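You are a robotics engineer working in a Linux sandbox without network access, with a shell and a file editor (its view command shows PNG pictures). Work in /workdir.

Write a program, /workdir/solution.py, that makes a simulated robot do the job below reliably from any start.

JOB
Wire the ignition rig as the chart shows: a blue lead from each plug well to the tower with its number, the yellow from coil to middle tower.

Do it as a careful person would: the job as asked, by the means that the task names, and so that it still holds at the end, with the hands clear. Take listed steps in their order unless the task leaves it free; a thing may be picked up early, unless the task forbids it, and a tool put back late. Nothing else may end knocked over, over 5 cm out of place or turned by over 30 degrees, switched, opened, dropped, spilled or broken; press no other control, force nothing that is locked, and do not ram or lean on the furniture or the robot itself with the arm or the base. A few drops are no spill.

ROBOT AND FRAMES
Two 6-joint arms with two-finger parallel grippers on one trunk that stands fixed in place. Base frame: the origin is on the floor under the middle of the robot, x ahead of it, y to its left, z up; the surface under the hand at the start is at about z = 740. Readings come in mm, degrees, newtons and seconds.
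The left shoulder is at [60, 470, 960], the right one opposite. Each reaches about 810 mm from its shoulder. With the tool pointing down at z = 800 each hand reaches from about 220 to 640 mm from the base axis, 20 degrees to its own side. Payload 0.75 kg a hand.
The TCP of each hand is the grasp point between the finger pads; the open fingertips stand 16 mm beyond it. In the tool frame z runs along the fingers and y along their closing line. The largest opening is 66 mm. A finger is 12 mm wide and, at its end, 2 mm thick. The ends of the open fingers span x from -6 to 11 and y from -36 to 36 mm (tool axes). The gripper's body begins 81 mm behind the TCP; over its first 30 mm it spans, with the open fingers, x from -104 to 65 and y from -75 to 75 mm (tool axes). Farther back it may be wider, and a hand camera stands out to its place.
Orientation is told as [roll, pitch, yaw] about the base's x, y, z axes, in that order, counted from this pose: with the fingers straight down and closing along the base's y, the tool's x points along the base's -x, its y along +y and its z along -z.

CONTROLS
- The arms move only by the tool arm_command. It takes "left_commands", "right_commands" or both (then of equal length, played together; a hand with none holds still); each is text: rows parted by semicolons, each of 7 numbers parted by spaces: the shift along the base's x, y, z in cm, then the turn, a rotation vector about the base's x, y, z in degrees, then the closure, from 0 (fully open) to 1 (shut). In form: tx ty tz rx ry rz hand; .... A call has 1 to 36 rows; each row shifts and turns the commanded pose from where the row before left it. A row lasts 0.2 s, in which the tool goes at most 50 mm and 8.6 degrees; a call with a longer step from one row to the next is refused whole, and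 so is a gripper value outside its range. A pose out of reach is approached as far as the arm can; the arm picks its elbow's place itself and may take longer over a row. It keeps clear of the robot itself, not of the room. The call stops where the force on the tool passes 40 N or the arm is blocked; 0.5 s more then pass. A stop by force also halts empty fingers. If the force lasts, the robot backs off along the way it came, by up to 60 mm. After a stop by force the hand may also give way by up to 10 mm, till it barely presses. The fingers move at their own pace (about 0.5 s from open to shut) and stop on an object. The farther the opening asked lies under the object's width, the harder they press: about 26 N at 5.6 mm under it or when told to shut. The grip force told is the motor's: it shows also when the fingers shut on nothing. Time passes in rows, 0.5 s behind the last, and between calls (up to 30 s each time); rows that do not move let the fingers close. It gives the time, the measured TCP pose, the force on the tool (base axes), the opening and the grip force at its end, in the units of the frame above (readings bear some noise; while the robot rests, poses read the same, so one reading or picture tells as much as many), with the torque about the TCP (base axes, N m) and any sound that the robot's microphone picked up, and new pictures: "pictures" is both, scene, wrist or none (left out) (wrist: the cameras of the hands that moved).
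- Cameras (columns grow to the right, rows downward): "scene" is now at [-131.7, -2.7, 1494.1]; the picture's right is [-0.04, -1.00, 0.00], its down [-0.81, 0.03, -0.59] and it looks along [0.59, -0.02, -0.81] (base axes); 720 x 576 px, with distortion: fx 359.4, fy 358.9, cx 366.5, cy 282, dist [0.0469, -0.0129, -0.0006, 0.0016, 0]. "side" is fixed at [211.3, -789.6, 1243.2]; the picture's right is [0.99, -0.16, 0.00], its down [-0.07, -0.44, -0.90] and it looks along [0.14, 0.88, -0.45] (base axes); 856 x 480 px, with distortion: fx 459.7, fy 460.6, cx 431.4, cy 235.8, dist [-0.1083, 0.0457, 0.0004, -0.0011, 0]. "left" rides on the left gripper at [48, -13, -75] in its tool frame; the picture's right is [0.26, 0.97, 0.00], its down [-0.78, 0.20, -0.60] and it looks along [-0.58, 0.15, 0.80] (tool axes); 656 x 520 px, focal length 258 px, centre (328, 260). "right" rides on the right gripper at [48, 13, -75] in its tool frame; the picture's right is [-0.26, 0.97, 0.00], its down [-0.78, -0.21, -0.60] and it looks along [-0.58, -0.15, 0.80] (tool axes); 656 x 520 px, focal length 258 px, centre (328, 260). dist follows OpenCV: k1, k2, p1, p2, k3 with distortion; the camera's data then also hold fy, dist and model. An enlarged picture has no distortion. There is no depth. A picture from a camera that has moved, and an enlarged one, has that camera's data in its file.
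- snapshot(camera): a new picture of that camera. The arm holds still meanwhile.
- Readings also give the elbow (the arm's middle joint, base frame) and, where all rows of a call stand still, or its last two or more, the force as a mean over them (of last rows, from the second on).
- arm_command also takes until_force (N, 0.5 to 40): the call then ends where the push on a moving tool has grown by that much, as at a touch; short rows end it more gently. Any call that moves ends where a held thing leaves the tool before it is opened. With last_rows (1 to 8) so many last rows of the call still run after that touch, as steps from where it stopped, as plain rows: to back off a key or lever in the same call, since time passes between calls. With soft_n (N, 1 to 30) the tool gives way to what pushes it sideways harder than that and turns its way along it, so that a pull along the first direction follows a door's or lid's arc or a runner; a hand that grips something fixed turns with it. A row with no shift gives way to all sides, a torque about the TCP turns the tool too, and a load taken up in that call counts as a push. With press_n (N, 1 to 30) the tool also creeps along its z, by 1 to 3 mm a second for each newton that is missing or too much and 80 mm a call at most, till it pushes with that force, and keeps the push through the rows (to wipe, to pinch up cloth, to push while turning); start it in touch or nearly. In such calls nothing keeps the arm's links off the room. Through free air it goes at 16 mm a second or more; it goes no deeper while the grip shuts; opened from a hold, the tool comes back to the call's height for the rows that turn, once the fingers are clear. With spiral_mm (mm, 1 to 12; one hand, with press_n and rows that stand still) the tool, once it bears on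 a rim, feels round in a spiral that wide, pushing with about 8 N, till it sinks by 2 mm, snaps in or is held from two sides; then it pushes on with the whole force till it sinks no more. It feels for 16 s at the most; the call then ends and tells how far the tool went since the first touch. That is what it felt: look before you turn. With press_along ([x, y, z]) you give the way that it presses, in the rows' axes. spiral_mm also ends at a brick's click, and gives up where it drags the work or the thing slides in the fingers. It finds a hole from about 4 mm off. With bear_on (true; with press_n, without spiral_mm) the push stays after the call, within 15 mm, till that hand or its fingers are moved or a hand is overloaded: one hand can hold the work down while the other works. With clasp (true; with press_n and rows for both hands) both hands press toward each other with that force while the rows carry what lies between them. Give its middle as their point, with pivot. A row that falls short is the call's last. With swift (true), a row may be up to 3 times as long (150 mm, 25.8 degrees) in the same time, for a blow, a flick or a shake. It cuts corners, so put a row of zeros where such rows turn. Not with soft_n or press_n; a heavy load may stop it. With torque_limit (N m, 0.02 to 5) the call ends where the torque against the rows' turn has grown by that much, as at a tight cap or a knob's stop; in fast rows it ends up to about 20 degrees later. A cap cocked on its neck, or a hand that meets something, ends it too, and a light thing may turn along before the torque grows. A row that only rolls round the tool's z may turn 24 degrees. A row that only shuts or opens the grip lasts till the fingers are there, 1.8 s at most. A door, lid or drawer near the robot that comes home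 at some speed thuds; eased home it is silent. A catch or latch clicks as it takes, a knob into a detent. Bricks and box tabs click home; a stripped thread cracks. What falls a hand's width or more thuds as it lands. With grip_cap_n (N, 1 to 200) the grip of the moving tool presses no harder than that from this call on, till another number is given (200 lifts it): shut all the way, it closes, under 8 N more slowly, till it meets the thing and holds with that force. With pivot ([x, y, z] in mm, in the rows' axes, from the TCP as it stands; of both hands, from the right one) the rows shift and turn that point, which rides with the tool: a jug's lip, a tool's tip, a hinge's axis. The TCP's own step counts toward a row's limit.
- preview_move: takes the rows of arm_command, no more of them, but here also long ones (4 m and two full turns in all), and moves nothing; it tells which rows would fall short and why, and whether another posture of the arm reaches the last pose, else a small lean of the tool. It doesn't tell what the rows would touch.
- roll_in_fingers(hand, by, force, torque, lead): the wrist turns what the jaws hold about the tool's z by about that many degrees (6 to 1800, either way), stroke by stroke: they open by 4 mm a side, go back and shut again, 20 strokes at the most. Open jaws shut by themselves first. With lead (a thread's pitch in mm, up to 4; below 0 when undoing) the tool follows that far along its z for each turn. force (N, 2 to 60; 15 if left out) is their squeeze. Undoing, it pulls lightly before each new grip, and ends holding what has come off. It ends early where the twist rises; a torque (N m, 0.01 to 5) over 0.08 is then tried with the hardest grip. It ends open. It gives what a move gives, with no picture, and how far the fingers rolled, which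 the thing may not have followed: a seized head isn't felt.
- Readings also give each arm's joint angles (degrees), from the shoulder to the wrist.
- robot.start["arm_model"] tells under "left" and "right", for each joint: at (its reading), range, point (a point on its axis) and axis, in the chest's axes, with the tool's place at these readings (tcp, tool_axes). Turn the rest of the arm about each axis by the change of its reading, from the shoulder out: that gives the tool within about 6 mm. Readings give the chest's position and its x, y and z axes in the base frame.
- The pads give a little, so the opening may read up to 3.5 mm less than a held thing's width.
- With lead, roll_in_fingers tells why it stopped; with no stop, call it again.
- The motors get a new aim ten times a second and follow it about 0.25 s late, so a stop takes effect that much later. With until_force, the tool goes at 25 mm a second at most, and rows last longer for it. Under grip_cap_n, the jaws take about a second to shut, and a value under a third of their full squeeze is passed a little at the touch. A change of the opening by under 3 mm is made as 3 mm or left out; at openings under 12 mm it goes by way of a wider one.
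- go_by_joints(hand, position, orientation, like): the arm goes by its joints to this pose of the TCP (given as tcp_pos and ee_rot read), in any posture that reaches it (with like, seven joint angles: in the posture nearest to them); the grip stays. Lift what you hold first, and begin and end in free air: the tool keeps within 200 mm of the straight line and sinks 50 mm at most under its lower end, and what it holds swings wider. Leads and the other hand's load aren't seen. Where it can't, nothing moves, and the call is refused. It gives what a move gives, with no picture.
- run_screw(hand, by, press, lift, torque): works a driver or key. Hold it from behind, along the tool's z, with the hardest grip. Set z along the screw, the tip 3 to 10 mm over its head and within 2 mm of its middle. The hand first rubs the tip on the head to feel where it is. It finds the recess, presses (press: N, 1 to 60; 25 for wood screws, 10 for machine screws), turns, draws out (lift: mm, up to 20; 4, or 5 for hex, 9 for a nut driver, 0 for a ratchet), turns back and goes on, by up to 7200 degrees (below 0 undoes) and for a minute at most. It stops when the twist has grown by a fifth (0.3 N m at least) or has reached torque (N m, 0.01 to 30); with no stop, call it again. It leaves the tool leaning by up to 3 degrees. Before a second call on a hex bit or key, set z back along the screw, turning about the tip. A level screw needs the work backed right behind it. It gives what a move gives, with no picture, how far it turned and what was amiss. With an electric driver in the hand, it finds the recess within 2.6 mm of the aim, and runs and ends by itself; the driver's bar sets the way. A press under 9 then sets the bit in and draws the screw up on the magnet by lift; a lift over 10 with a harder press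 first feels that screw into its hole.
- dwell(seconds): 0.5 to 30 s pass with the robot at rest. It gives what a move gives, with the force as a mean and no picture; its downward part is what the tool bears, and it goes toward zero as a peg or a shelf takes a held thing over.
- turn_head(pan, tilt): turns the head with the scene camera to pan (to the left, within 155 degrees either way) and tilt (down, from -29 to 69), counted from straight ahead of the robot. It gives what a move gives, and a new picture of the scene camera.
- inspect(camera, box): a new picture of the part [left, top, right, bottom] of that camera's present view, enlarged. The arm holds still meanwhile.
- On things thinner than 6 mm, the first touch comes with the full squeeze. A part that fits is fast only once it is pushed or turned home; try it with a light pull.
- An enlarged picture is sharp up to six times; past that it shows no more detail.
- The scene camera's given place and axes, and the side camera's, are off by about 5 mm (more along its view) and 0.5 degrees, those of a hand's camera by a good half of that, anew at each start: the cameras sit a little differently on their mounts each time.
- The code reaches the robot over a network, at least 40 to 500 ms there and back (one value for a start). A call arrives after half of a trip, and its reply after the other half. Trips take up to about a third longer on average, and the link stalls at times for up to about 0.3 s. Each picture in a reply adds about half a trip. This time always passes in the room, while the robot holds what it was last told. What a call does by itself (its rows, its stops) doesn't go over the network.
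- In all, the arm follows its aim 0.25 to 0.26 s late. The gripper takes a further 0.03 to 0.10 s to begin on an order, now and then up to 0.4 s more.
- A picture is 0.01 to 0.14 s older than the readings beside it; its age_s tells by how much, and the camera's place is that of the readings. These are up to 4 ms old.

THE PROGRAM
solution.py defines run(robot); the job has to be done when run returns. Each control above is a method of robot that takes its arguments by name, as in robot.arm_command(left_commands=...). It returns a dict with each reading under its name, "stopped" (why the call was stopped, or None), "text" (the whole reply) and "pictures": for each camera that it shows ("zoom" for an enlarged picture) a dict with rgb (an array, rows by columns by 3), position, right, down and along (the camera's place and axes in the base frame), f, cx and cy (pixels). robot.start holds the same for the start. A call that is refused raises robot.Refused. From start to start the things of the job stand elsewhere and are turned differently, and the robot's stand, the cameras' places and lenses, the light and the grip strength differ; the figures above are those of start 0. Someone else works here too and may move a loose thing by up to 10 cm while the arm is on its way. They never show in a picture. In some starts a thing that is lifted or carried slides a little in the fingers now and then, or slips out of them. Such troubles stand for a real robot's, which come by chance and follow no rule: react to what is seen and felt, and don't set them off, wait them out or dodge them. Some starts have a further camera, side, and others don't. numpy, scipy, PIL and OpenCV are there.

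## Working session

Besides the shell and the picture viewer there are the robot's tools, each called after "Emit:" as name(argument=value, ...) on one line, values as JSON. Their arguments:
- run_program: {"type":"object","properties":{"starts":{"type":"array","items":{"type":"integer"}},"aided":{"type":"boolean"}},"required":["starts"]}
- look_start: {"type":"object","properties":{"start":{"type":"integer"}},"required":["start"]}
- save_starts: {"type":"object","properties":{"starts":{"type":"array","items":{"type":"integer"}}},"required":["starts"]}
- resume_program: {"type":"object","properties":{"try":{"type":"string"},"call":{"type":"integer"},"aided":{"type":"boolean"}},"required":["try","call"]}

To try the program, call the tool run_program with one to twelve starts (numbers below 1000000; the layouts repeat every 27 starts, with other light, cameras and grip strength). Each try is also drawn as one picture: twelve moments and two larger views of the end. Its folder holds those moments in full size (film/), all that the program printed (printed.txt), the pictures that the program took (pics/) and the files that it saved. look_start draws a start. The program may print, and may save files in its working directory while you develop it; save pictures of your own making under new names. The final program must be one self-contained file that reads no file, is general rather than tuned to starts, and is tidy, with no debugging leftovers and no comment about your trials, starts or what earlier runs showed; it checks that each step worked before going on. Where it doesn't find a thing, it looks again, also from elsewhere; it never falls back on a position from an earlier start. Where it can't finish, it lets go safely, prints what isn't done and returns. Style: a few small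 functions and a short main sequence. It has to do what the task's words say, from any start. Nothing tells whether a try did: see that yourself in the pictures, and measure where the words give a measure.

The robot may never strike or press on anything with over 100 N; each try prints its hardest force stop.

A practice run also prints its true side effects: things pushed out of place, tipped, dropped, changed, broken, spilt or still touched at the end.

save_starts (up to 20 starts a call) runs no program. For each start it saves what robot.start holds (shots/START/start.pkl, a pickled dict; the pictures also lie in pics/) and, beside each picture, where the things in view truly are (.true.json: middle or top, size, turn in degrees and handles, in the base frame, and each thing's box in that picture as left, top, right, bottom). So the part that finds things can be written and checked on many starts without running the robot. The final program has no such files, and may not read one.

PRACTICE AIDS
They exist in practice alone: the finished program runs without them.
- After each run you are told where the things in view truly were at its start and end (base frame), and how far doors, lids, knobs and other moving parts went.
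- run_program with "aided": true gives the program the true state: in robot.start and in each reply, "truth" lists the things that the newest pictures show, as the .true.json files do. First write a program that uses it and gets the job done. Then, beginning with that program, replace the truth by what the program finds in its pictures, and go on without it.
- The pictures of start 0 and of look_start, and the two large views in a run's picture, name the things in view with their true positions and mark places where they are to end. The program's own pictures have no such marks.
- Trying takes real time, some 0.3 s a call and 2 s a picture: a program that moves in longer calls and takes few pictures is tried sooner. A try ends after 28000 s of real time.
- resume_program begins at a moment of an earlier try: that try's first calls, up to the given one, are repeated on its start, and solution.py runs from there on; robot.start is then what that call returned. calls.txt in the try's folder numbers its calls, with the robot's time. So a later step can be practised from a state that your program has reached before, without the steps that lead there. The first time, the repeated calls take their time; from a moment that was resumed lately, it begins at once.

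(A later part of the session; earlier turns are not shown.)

Emit:
run_program(starts=[11])

```text
start 11: the program crashed; ended at 445 s after 461 calls; force stops 7, the hardest at 56 N; side effects: ign lead2 a is still touched; ign lead2 is still touched; picture: runs/014_start11/film.png
truly, at the start (base frame, mm): ignition lead middle [260.0, 69.0, 745.0]; plug boot middle [250.0, 324.0, 749.0], turned -174.0 degrees; tower boot middle [268.0, -180.0, 748.0], turned 1.0 degrees; ignition lead middle [290.0, -34.0, 745.0]; plug boot middle [296.0, 221.0, 749.0], turned -178.0 degrees; tower boot middle [284.0, -283.0, 748.0], turned -2.0 degrees; ignition lead middle [331.0, -23.0, 745.0]; plug boot middle [331.0, 232.0, 749.0], turned -176.0 degrees; tower boot middle [331.0, -273.0, 748.0], turned -1.0 degrees; ignition lead middle [378.0, 8.0, 745.0]; plug boot middle [373.0, 263.0, 749.0], turned -175.0 degrees; tower boot middle [383.0, -242.0, 748.0], turned 1.0 degrees; coil lead middle [436.0, 67.0, 745.0]; tower boot middle [440.0, 236.0, 748.0], turned -1.0 degrees; tower boot middle [432.0, -103.0, 748.0], turned 179.0 degrees; flange nut middle [385.0, 380.0, 746.0], turned -90.0 degrees
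truly, at the end (base frame, mm): ignition lead middle [256.0, 69.0, 745.0]; plug boot middle [250.0, 324.0, 750.0], turned -178.0 degrees; tower boot middle [268.0, -180.0, 749.0], turned -173.0 degrees; ignition lead middle [290.0, -34.0, 745.0]; plug boot middle [296.0, 222.0, 750.0], turned 179.0 degrees; tower boot middle [284.0, -283.0, 749.0], turned -1.0 degrees; ignition lead middle [372.0, -43.0, 766.0]; plug boot middle [445.0, -4.0, 801.0], turned -58.0 degrees; tower boot middle [480.0, -151.0, 792.0], turned -92.0 degrees; ignition lead middle [340.0, 18.0, 761.0]; plug boot middle [486.0, 150.0, 802.0], turned 90.0 degrees; tower boot middle [372.0, -202.0, 749.0], turned -152.0 degrees; coil lead middle [249.0, -44.0, 748.0]; tower boot middle [266.0, 124.0, 749.0], turned -10.0 degrees; tower boot middle [234.0, -213.0, 749.0], turned 177.0 degrees; wiring chart middle [739.0, -91.0, 873.0], turned -92.0 degrees
Traceback (most recent call last):
  File "solution.py", line 882, in run
    job.wire_yellow()
    ~~~~~~~~~~~~~~~^^
  File "solution.py", line 870, in wire_yellow
    if self.lift({arm: boot}):
       ~~~~~~~~~^^^^^^^^^^^^^
  File "solution.py", line 830, in lift
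    if not take(arm, boot, self.plugged):
           ~~~~^^^^^^^^^^^^^^^^^^^^^^^^^
  File "solution.py", line 701, in take
    arm.settle(hover, within=4)
    ~~~~~~~~~~^^^^^^^^^^^^^^^^^
  File "solution.py", line 404, in settle
    self.nudge(pose, point)
    ~~~~~~~~~~^^^^^^^^^^^^^
  File "solution.py", line 397, in nudge
    return drive({self: self.aim_for(self.joints + step)})
  File "solution.py", line 413, in drive
    reply = next(iter(aims)).robot.arm_command(**commands)
Refused: row 1 steps farther than a row can; nothing moved
```

```bash
cd /workdir && ls src my runs && wc -l src/*.py my/dbg.py my/d.py && cat src/10_head.py src/20_view.py
```

```text
my:
VF.pkl
a.png
b.png
ba.py
build.sh
d.py
dbg.py
e1.py
e2.py
e3.py
e4.py
lib0.py
mont.py
sol.py
t1.py
t10.py
t11.py
t2.py
t3.py
t4.py
t5.py
t6.py
t7.py
t8.py
t9.py
u.py

runs:
002_start0
003_start0
004_start0
005_start2
005_start3
005_start6
006_start30
007_start1
007_start4
007_start5
007_start8
008_start4
008_start5
009_start5
010_start3
011_start3
012_start3
013_start3
014_start11

src:
10_head.py
20_view.py
30_arm.py
40_boot.py
50_survey.py
60_handle.py
70_job.py
  126 src/10_head.py
  114 src/20_view.py
  236 src/30_arm.py
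   42 src/40_boot.py
  112 src/50_survey.py
  168 src/60_handle.py
   89 src/70_job.py
   45 my/dbg.py
   27 my/d.py
  959 total
"""Wires the ignition rig: four blue leads from the plug wells to their towers, the yellow one from the coil.

All places are in the rig's frame (mm): the origin is on the bench under the mouth of the middle tower,
x points into the rig, y to the left and z up. The cameras and the arms are calibrated against the rig.
"""
import copy
import itertools

import cv2
import numpy as np
from scipy.optimize import least_squares, linear_sum_assignment
from scipy.spatial.transform import Rotation

X, Y, Z = np.eye(3)
RANDOM = np.random.default_rng(0)

# The mouths of the sockets, numbered as on the chart.
SOCKETS = {name: np.array([0.0, y, z]) for name, (y, z) in {
    "well 1": (345, 64), "well 2": (275, 64), "well 3": (205, 64), "well 4": (135, 64),
    "tower 1": (26, 106), "tower 2": (26, 54), "tower 3": (-26, 106), "tower 4": (-26, 54),
    "tower middle": (0, 80), "coil": (-120, 64)}.items()}

# Round parts as (place along the axis, radius), from a socket's mouth or a boot's shoulder.
SHAPES = {name: np.array(profile, float) for name, profile in {
    "well": [(0, 7.5), (0, 17), (5, 17)],
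    "tower": [(0, 4.75), (0, 5.4), (0, 8.2), (1.2, 9.3), (18.5, 9.3)],
    "coil": [(0, 4.75), (0, 5.4), (0, 7.6), (1.5, 9.2), (22, 9.3)],
    "cap": [(18.5, 57.3), (60, 57.5)],
    "can": [(22, 25.2), (32, 25.2), (33, 27.5), (115.5, 27.5)],
    "black": [(-44, 4.3), (-36, 5), (-32, 9.5), (-1, 9.5), (0, 6.75), (23, 6.75), (26, 4.75)],
    "gray": [(-44, 4.3), (-36, 5), (-32, 8.5), (-1, 8.5), (0, 4), (12, 4), (15, 2)]}.items()}

# The trim strips of the rig's head and two edges of its plate; edges of an open finger in the tool's frame.
RIG_EDGES = [((4.2, 103, 111), (4.2, 377, 111)), ((4.2, 103, 39.7), (4.2, 377, 39.7)),
             ((0.5, -190, 3), (0.5, 400, 3)), ((0, -190, 7), (120, -190, 7))]
FINGER_EDGES = np.array([((12.2, 52, -10), (8.9, 33.8, 16)), ((7.8, 33, 16), (-1, 33, 16)), ((-1, 33, 16), (-9.8, 33, -35))])


# ---------------------------------------------------------------- geometry

def unit(v):
    return v / (np.linalg.norm(v, axis=-1, keepdims=True) + 1e-12)


def turn(degrees):
    """The rotation matrix of a rotation vector."""
    return Rotation.from_rotvec(degrees, degrees=True).as_matrix()


def turn_of(matrix):
    return Rotation.from_matrix(matrix).as_rotvec(degrees=True)


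def heading(yaw, pitch=0.0):
    yaw, pitch = np.broadcast_arrays(np.radians(yaw), np.radians(pitch))
    return np.stack([np.cos(yaw) * np.cos(pitch), np.sin(yaw) * np.cos(pitch), np.sin(pitch)], -1)


def yaw_of(v):
    return np.degrees(np.arctan2(v[..., 1], v[..., 0]))


def grid(*ranges):
    return np.array(list(itertools.product(*ranges)), float)


def inside(points, solid):
    """Which points lie in a round solid (profile, origin, axis)."""
    profile, origin, axis = solid
    along = (points - origin) @ axis
    radius = np.linalg.norm(points - origin - along[..., None] * axis, axis=-1)
    return radius < np.interp(along, *profile.T, left=0, right=0) - 0.15


def outline(solids, eye, spacing=2.0, before=()):
    """Points and tangents of the rims and flanks of round solids, as far as the eye sees them."""
    points, tangents = [], []
    for profile, origin, axis in solids:
        side = unit(np.cross(axis, eye - origin))
        front = np.cross(side, axis)
        for along, radius in profile:
            angle = np.linspace(0, 2 * np.pi, int(min(6.3 * radius, 130) / spacing), endpoint=False)[:, None]
            points.append(origin + along * axis + radius * (np.cos(angle) * front + np.sin(angle) * side))
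            tangents.append(np.cos(angle) * side - np.sin(angle) * front)
        for (s0, r0), (s1, r1) in zip(profile, profile[1:]):
            slope = (r1 - r0) / max(s1 - s0, 1e-6)
            cos = (r0 + slope * ((eye - origin) @ axis - s0)) / ((eye - origin) @ front)
            for sign in (-1, 1) if abs(cos) < 1 else ():
                out = cos * front + sign * np.sqrt(1 - cos ** 2) * side
                along = np.arange(s0 + spacing / 2, s1, spacing)[:, None]
                points.append(origin + along * axis + (r0 + slope * (along - s0)) * out)
                tangents.append(np.tile(axis + slope * out, (len(along), 1)))
    points, tangents = np.vstack(points), np.vstack(tangents)
    rays = points[:, None] + unit(eye - points)[:, None] * np.geomspace(1, 80, 30)[:, None]
    seen = ~np.any([inside(rays, solid).any(1) for solid in (*solids, *before)], 0)
    return points[seen], tangents[seen]


def socket_solid(name):
    return SHAPES[name.split()[0]], SOCKETS[name], X


def straight_edges(lines, spacing):
    runs = [np.linspace(a, b, int(np.linalg.norm(b - a) / spacing) + 2)[1:-1] for a, b in np.array(lines, float)]
    return np.vstack(runs), np.vstack([0 * run + unit(run[1] - run[0]) for run in runs])


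def rig_outline(eye):
    solids = [socket_solid(name) for name in SOCKETS]
    solids += [(SHAPES["cap"], SOCKETS["tower middle"], X), (SHAPES["can"], SOCKETS["coil"], X)]
    return [np.vstack(part) for part in zip(outline(solids, eye, 4.0), straight_edges(RIG_EDGES, 12))]


def search(score, start, spread, blurs, count=400):
    """Climbs score(candidates, blur) with a shrinking cloud of candidates, from coarse to fine."""
    start, spread = np.array(start, float), np.array(spread, float)
    cloud = RANDOM.normal(size=(6 * count, len(start)))
    for blur in blurs:
        values = score(start + cloud * spread, blur) - 0.002 * (cloud ** 2).sum(1)
        elite = cloud[np.argsort(-values)[:count // 8]]
        a, b, c = elite[RANDOM.integers(len(elite), size=(3, count))]
        cloud = np.vstack([elite, a + (b - c) * RANDOM.uniform(0.1, 0.8, (count, 1))])
    best = start + elite[0] * spread
    return best, score(best[None], blurs[-1])[0]


# ---------------------------------------------------------------- pictures

class View:
    """A picture, with its camera's place (eye) and axes (columns: right, down, along)."""

    def __init__(self, picture, eye=None, axes=None):
        self.rgb = np.asarray(picture["rgb"], np.float32)
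        self.f, self.centre = picture["f"], np.array([picture["cx"], picture["cy"]]) - 0.5
        told = np.array([picture["right"], picture["down"], picture["along"]]).T
        self.eye = np.array(picture["position"], float) if eye is None else eye
        self.axes = Rotation.from_matrix(told).as_matrix() if axes is None else axes
        self.fields = {}

    def within(self, pose):
        """The same view in the frame of a pose."""
        view = copy.copy(self)
        view.eye, view.axes = (self.eye - pose[0]) @ pose[1], pose[1].T @ self.axes
        return view

    def pixels(self, points):
        local = (points - self.eye) @ self.axes
        return local[..., :2] / np.maximum(local[..., 2:], 1) * self.f + self.centre

    def sample(self, image, points):
        where = self.pixels(points).astype(np.float32)
        return cv2.remap(image, where, None, cv2.INTER_LINEAR)

    def box(self, points, most=6.0):
        """The part of the picture that shows the points, to be enlarged by at most so many times."""
        size = np.array(self.rgb.shape[1::-1])
        where = self.pixels(np.array(points, float).reshape(-1, 3))
        half = size / 2 * np.clip((np.ptp(where, axis=0) / size).max(), 1 / most, 1)
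        middle = np.clip((where.min(0) + where.max(0)) / 2, half, size - half)
        return [int(round(v)) for v in (*(middle - half), *(middle + half))]

    def edges(self, blur):
        """The strength (0 to 1) and doubled direction of the edges, smeared by about blur pixels."""
        level = int(round(2 * np.log2(blur)))
        if not self.fields:
            smooth = cv2.GaussianBlur(self.rgb, (0, 0), 0.8)
            gx, gy = cv2.Scharr(smooth, -1, 1, 0) / 32, cv2.Scharr(smooth, -1, 0, 1) / 32
            size = np.sqrt((gx ** 2 + gy ** 2).sum(2)) + 1e-3
            floor = 1.5 + 0.02 * cv2.GaussianBlur(smooth.mean(2), (0, 0), 4) + cv2.GaussianBlur(size, (0, 0), 3)
            field = np.dstack([(gy ** 2 - gx ** 2).sum(2), -2 * (gx * gy).sum(2)])
            self.fields["sharp"] = field / (size * (size + floor))[..., None]
        if level not in self.fields:
            sigma = 2 ** (level / 2)
            self.fields[level] = cv2.GaussianBlur(self.fields["sharp"], (0, 0), sigma) * np.float32(max(1, sigma) ** 0.5)
        return self.fields[level]

    def match(self, points, tangents, blur):
        """How well each point of each candidate outline lies on an edge of its direction."""
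        way = unit(self.pixels(points + tangents) - self.pixels(points))
        field = self.sample(self.edges(blur), points)
        return field[..., 0] * (way[..., 0] ** 2 - way[..., 1] ** 2) + field[..., 1] * 2 * way[..., 0] * way[..., 1]


def register(view, shift, angle, coarse):
    """Corrects the view's pose so that the rig's outline lies on the picture; gives the quality of the fit."""
    points, tangents = rig_outline(view.eye)

    def score(poses, blur):
        turns = turn(poses[:, 3:])
        return view.match((points - view.eye - poses[:, None, :3]) @ turns + view.eye, tangents @ turns, blur).mean(1)

    best, quality = search(score, np.zeros(6), [*shift, *angle], np.geomspace(coarse, 0.7, 26), 200)
    view.eye, view.axes = view.eye + best[:3], turn(best[3:]) @ view.axes
    return quality


class Head:
    """The scene camera. It finds the rig; origin and turned give the rig's frame in the robot's."""

    def __init__(self, robot):
        self.robot = robot
        self.view = View(robot.snapshot(camera="scene")["pictures"]["scene"])
        self.origin, self.turned = self.rough_place()
        self.view.eye, self.view.axes = (self.view.eye - self.origin) @ self.turned, self.turned.T @ self.view.axes
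        close = self.look([(0, -200, 0), (0, 410, 0), (60, 410, 130)])
        points, tangents = rig_outline(close.eye)

        def score(places, blur):
            turns = turn(-places[:, 3:] * Z)
            return close.match(points @ turns + places[:, None, :3], tangents @ turns, blur).mean(1)

        place, _ = search(score, np.zeros(4), [10, 10, 1, 2], np.geomspace(6, 1, 16), 200)
        self.origin, self.turned = self.origin + self.turned @ place[:3], self.turned @ turn(place[3] * Z)
        close.eye, close.axes = (close.eye - place[:3]) @ turn(place[3] * Z), turn(-place[3] * Z) @ close.axes
        self.quality = register(close, [7] * 3, [0.5] * 3, 2)
        self.view.eye, self.view.axes = close.eye, close.axes

    def rough_place(self):
        """Finds the rig by its red head and cap and its blue coil."""
        r, g, b = cv2.split(self.view.rgb + 8)
        red, blue = np.float32(r > 1.8 * np.maximum(g, b)), np.float32(b > 1.5 * r)
        head, cap = range(110, 375, 20), range(-30, 31, 10)
        marks = [(red, 1, [(8, y, z) for y in head for z in (25, 85, 115)]),
                 (red, 1, [(x, y, z) for y in cap for x, z in ((18, 35), (18, 80), (50, 126))]),
                 (red, -1, [(x, y, z) for y in head for x, z in ((-5, 0), (90, 125))]),
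                 (red, -1, [(x, y, z) for y in cap for x, z in ((-5, 0), (80, 130))]),
                 (red, -1, [(30, y, z) for y in (-75, 76, 405) for z in (50, 70, 90)]),
                 (blue, 0.5, [(x, -120, 85) for x in (40, 50, 95, 105)])]
        places = grid(range(350, 700, 8), range(-330, 100, 8), [740], range(-12, 13, 3))
        turns = turn(-places[:, 3:] * Z)
        place = places[np.argmax(sum(
            weight * self.view.sample(cv2.GaussianBlur(mask, (0, 0), 2), points @ turns + places[:, None, :3]).mean(1)
            for mask, weight, points in marks))]
        return place[:3], turn(place[3] * Z)

    def look(self, points):
        picture = self.robot.inspect(camera="scene", box=self.view.box(points))["pictures"]["zoom"]
        return View(picture, self.view.eye, self.view.axes)
```

```bash
cd /workdir && cat src/30_arm.py src/40_boot.py
```

```text
# ---------------------------------------------------------------- arms

JOINTS = [0, 1, 3, 4, 5, 6]
DOWN = np.diag([-1.0, 1.0, -1.0])
OPEN = 66.0
STIFFNESS = np.array([2.6, 4.5, 4.3, 1.02, 2.6, 0.2])  # N m a degree


def attitude(yaw, tilt, lean=0.0):
    """Tool axes: the fingers point down, tilted toward the heading yaw; the hand leans to the heading's right."""
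    return turn(yaw * Z) @ turn(lean * X) @ turn(-tilt * Y) @ DOWN


class Arm:
    """One arm with its camera. A pose is (TCP, tool axes); pose is the true one, as far as it is calibrated."""

    def __init__(self, robot, side):
        self.robot, self.side, self.sign = robot, side, 1 if side == "left" else -1
        model, chest = robot.start["arm_model"][side], np.array(robot.start["chest axes"])
        self.model_joints = np.array(model["at"])[JOINTS]
        self.pivots = np.array(model["point"])[JOINTS] @ chest + robot.start["chest position"]
        self.hinges = unit(np.array(model["axis"])[JOINTS] @ chest)
        self.tool = model["tcp"] @ chest + robot.start["chest position"], turn(turn_of((model["tool_axes"] @ chest).T))
        self.origin, self.turned, self.offsets = np.zeros(3), np.eye(3), np.zeros(6)
        self.play, self.slack = np.array([0.1, 1.0, 0.25, 0.08, 0.15, 0.08]), np.zeros(6)
        self.read(robot.start)
        self.aim, self.opening, self.held = self.joints, OPEN, None
        self.camera = View(robot.start["pictures"][side]).within(self.pose)

    def read(self, reply):
        told = Rotation.from_euler("xyz", reply[self.side + "_ee_rot"], degrees=True).as_matrix() @ DOWN
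        seed = np.array(reply[self.side + "_joint angles"])[JOINTS]
        self.joints = (seed + self.inverse(np.array(reply[self.side + "_tcp_pos"]), told, seed)) / 2
        self.force = reply[self.side + "_force"] @ self.turned
        self.gap, self.heard = reply[self.side + "_finger_gap"], str(reply.get("heard"))

    def follow(self, aim, reply):
        """Notes a move, and where it has left each joint within the play that friction gives it."""
        before = self.joints
        self.read(reply)
        moved = self.joints - before
        slack = np.clip(self.slack + aim - self.aim - moved, -self.play, self.play)
        driven = (np.abs(moved) > 0.15) & (np.abs(moved) * 20 > np.abs(moved).max())
        self.aim, self.slack = aim, np.where(driven & ((self.play < 0.5) | (slack * moved > 0)), np.sign(moved) * self.play, slack)
        if reply["stopped"]:
            self.aim, self.slack = self.joints, np.zeros(6)

    def aim_for(self, joints):
        step = joints - self.joints
        return self.aim + (step + np.sign(step) * self.play - self.slack) * (np.abs(step) > 0.04)

    def forward(self, joints):
        """The TCP, the tool's axes and the Jacobian (mm and degrees a degree) in the robot's frame."""
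        axes, shift, pivots, hinges = np.eye(3), np.zeros(3), [], []
        for pivot, hinge, step in zip(self.pivots, self.hinges, turn(self.hinges * (joints - self.model_joints)[:, None])):
            pivots.append(axes @ pivot + shift)
            hinges.append(axes @ hinge)
            axes, shift = axes @ step, shift + axes @ (pivot - step @ pivot)
        tcp = axes @ self.tool[0] + shift
        return tcp, axes @ self.tool[1], np.hstack([np.radians(np.cross(hinges, tcp - np.array(pivots))), hinges]).T

    def inverse(self, tcp, axes, joints):
        for _ in range(40):
            now, now_axes, jacobian = self.forward(joints)
            miss = np.r_[tcp - now, turn_of(axes @ now_axes.T)]
            step = np.linalg.solve(jacobian.T @ jacobian + 1e-3 * np.eye(6), jacobian.T @ miss)
            joints = joints + step / max(1, np.abs(step[:5]).max() / 15)
            if np.abs(step).max() < 1e-3:
                break
        return joints

    def pose_at(self, joints):
        tcp, axes, _ = self.forward(joints + self.offsets)
        return (tcp - self.origin) @ self.turned, self.turned.T @ axes

    @property
    def pose(self):
        return self.pose_at(self.joints)

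    def joints_for(self, pose):
        joints = self.inverse(self.turned @ pose[0] + self.origin, self.turned @ pose[1], self.model_joints)
        return (joints - self.offsets + 180) % 360 - 180

    def reaches(self, pose):
        joints = self.joints_for(pose)
        arrives = np.linalg.norm(self.pose_at(joints)[0] - pose[0]) < 1
        return arrives and joints[1] < 66 and joints[2] > 38 and 12 < joints[4] < 122 and abs(joints[5]) < 171

    def path(self, aim, step):
        """Poses on the straight way to the aimed joints, no farther apart than step."""
        start, end = self.forward(self.aim)[0], self.forward(aim)[0]
        rough = [self.forward(joints)[1] for joints in np.linspace(self.aim, aim, 9)]
        swing = 8 * max(np.linalg.norm(turn_of(b @ a.T)) for a, b in zip(rough, rough[1:]))
        return int(max(np.linalg.norm(end - start) / step, swing / min(8, step / 3))) + 1

    def rows(self, aim, count):
        shift = (self.forward(aim)[0] - self.forward(self.aim)[0]) / count / 10
        axes = [self.forward(joints)[1] for joints in np.linspace(self.aim, aim, count + 1)]
        return [" ".join(f"{v:.4f}" for v in (*shift, *turn_of(b @ a.T), 1 - self.opening / OPEN)) for a, b in zip(axes, axes[1:])]

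    def place(self, picture):
        tcp, axes = self.pose
        return View(picture, tcp + axes @ self.camera.eye, axes @ self.camera.axes)

    def look(self, points=None, most=4.0):
        """A picture of the hand's camera: the whole, or the part around the points."""
        if points is None:
            return self.place(self.robot.snapshot(camera=self.side)["pictures"][self.side])
        tcp, axes = self.pose
        box = self.camera.box((points - tcp) @ axes, most)
        return self.place(self.robot.inspect(camera=self.side, box=box)["pictures"]["zoom"])

    def shows(self, points):
        """Which points (in the tool's frame) the camera sees past or between the fingers."""
        eye, hidden = self.camera.eye, np.zeros(len(points), bool)
        for x, end in ((11, 12), (9, 16), (-1, 16), (-9, -30)):
            crossing = eye + (points - eye) * ((x - eye[0]) / (points[:, :1] - eye[0]))
            hidden |= (points[:, 0] < x) & (crossing[:, 2] < end) & (np.abs(crossing[:, 1]) > self.gap / 2 - 0.3)
        return ~hidden

    def allows(self, pose):
        """Whether the robot would let the hand come as near to its own platform as the pose is."""
        rows = self.rows(self.aim_for(self.joints_for(pose)), 4)
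        return not any("fall short" in key for key in self.robot.preview_move(**{self.side + "_commands": ";".join(rows)}))

    def jacobian(self, point):
        jacobian = np.kron(np.eye(2), self.turned.T) @ self.forward(self.joints + self.offsets)[2]
        jacobian[:3] += np.radians(np.cross(jacobian[3:].T, self.pose[1] @ point)).T
        return jacobian

    def grip(self, opening):
        self.opening = opening
        return drive({self: self.aim})

    def holds(self):
        if self.held and not (self.opening == 0 and 7 < self.gap < 2 * self.held.radius + 1):
            self.held = None
        return self.held is not None

    def holding(self, place, yaw, lean=0.0):
        """The pose that puts the held boot level at the place, with that heading."""
        axes = attitude(yaw, np.degrees(np.arcsin(self.held.axis[2])), lean)
        axes = turn(np.degrees(np.cross(axes @ self.held.axis, heading(yaw)))) @ axes
        return place - axes @ self.held.place, axes

    def nudge(self, pose, point=np.zeros(3)):
        """A short step that brings a point of the tool to where the pose puts it, allowing for each joint's friction.
        The shoulder sticks hardest, so the other joints stand in for it where it would hardly have to turn."""
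        tcp, axes = self.pose
        jacobian = self.jacobian(point)
        miss = np.r_[pose[0] + pose[1] @ point - tcp - axes @ point, turn_of(pose[1] @ axes.T)]
        weights = np.repeat([1, 0.5], 3)
        step = np.linalg.solve(jacobian, miss)
        if -0.3 < step[1] < 0.1:
            stuck = jacobian * [1, 0, 1, 1, 1, 1] * weights[:, None]
            step = np.linalg.solve(stuck.T @ stuck + 0.01 * np.eye(6), stuck.T @ (miss * weights))
        return drive({self: self.aim_for(self.joints + step)})

    def settle(self, pose, point=np.zeros(3), within=1.0, tries=8):
        for _ in range(tries):
            tcp, axes = self.pose
            if np.linalg.norm(pose[0] + pose[1] @ point - tcp - axes @ point) < within:
                break
            self.nudge(pose, point)


def drive(aims, step=30.0):
    """Moves the arms together to their aimed joints, with the fingers at their openings. False after a stop."""
    count = max(arm.path(aim, step) for arm, aim in aims.items())
    rows = {arm: arm.rows(aim, count) for arm, aim in aims.items()}
    for first in range(0, count, 36):
        commands = {arm.side + "_commands": ";".join(rows[arm][first:first + 36]) for arm in aims}
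        reply = next(iter(aims)).robot.arm_command(**commands)
        if reply["stopped"]:
            break
    for arm, aim in aims.items():
        arm.follow(aim, reply)
    trace(aims, reply)  # DEBUG
    return not reply["stopped"]


def move(poses, step=30.0):
    return drive({arm: arm.aim_for(arm.joints_for(pose)) for arm, pose in poses.items()}, step)


def park(*arms):
    """Takes the hands up and aside, out of the scene camera's view of the leads."""
    move({arm: ((np.array([330, 420 * arm.sign, 1000]) - arm.origin) @ arm.turned, DOWN) for arm in arms}, 45)


def calibrate(arm, head):
    """Finds the camera's place on the hand from the fingertips, and the joints' offsets from views of the rig."""
    arm.origin, arm.turned = head.origin, head.turned
    middle = 250 if arm.sign > 0 else -20
    move({arm: (np.array([-170, middle, 230]), attitude(0, -5))}, 45)
    lags = []
    for swing in (-3, 3):
        drive({arm: arm.aim + swing * np.eye(6)[1] * 1.2})
        lags.append(arm.aim[1] - arm.joints[1])
    arm.play[1] = arm.slack[1] = 0.45 * (lags[1] - lags[0])
    points, tangents = straight_edges(np.vstack([FINGER_EDGES, FINGER_EDGES * [1, -1, 1]]), 1.5)
    tcp, axes = arm.pose
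    view = arm.look(tcp + (points * [1, 1.2, 1]) @ axes.T)
    shift, quality = search(lambda shifts, blur: view.match(tcp + (points - shifts[:, None]) @ axes.T, tangents @ axes.T, blur).mean(1),
                      np.zeros(3), [2.5] * 3, np.geomspace(6, 1, 14), 200)
    arm.camera.eye = arm.camera.eye + shift
    log('mount', shift, quality, 'play', arm.play[1])  # DEBUG
    sights = []
    for x, y, z, yaw, tilt in [(-110, 0, 170, 0, 20), (-130, -50, 110, 25, 25), (-130, 40, 120, -30, 25), (-70, -50, 75, 0, 20), (-70, 60, 75, 0, 20)]:
        move({arm: (np.array([x, middle + arm.sign * y, z]), attitude(arm.sign * yaw, tilt))})
        view = arm.look()
        e, A = view.eye, view.axes  # DEBUG
        register(view, [5] * 3, [1.5 if sights else 3] * 3, 6)
        quality = register(view, [3] * 3, [1] * 3, 1.5)
        points, tangents = rig_outline(view.eye)
        points = points[view.match(points[None], tangents, 1)[0] > 0.25]
        log('view %.2f' % quality, len(points), view.eye - e, turn_of(view.axes @ A.T)); dump('cal', view, q=arm.joints)  # DEBUG
        sights.append((arm.joints, points, unit((points - view.eye) @ view.axes)))
        fit_offsets(arm, head, sights)


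def fit_offsets(arm, head, sights):
    def misses(values):
        arm.offsets, arm.origin, arm.turned = values[:6], head.origin + values[6:9], turn(values[9:12]) @ head.turned
        out = [values / ([0.5, 1, 1, 2.5, 2.5, 2.5, 6, 6, 6, 0.1, 0.1, 0.5] + [0.3] * 3 + [0.7] * len(sights))]
        for (joints, points, rays), play in zip(sights, values[15:]):
            tcp, axes = arm.pose_at(joints + play * np.eye(6)[5])
            seen = unit(((points - tcp) @ axes - arm.camera.eye) @ arm.camera.axes @ turn(values[12:15]))
            out.append((seen - rays).ravel() * 1200 / np.sqrt(len(points) + 50))
        return np.concatenate(out)

    best = least_squares(misses, np.zeros(15 + len(sights)))
    misses(best.x)
    log('offsets', best.x, 'cost %.1f' % best.cost)  # DEBUG


# ---------------------------------------------------------------- boots

GRIP = 20.0  # the fingers take a boot this far behind its shoulder


class Boot:
    """A boot of a lead: place is the point of its axis where it is gripped, axis points to its tip."""

    def __init__(self, kind, place, axis, quality=0.0):
        self.colour = None
        self.kind, self.place, self.axis, self.quality = kind, np.array(place, float), unit(axis), quality
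        self.radius, self.reach = SHAPES[kind][:, 1].max(), GRIP + SHAPES[kind][-1, 0]
        self.tip, self.rear = self.place + self.reach * self.axis, self.place + (GRIP + SHAPES[kind][0, 0]) * self.axis
        self.solid = SHAPES[kind], self.place + GRIP * self.axis, self.axis

    def moved(self, shift, axes):
        return Boot(self.kind, shift + axes @ self.place, axes @ self.axis, self.quality)

    def surroundings(self, margin):
        return np.array([self.tip, self.rear])[:, None] + margin * np.vstack([np.eye(3), -np.eye(3)])

    def overlaps(self, other):
        gaps = np.linspace(self.rear, self.tip, 10)[:, None] - np.linspace(other.rear, other.tip, 20)[3:-3]
        return (np.linalg.norm(gaps, axis=-1).min(1) < 13).sum() > 3

    def fitted(self, view, spread, coarse, shown=None, squash=1.0):
        """The boot as the view shows it, sought within the spread (along, across, up, pitch, yaw)."""
        across = unit(np.cross(Z, self.axis))
        frame = np.array([self.axis, across, np.cross(self.axis, across)])
        points, tangents = outline([self.solid], view.eye, 1.5)
        points = points - (1 - squash) * np.outer((points - self.place) @ across, across)
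        if shown:
            points, tangents = points[shown(points)], tangents[shown(points)]

        def score(changes, blur):
            turns, places = turn(-changes[:, 3:] @ frame[1:]), self.place + changes[:, None, :3] @ frame
            return view.match((points - self.place) @ turns + places, tangents @ turns, blur).mean(1)

        best, quality = search(score, np.zeros(5), spread, np.geomspace(coarse, 1, 18), 200)
        return Boot(self.kind, self.place + best[:3] @ frame, turn(best[3:] @ frame[1:]) @ self.axis, quality)
```

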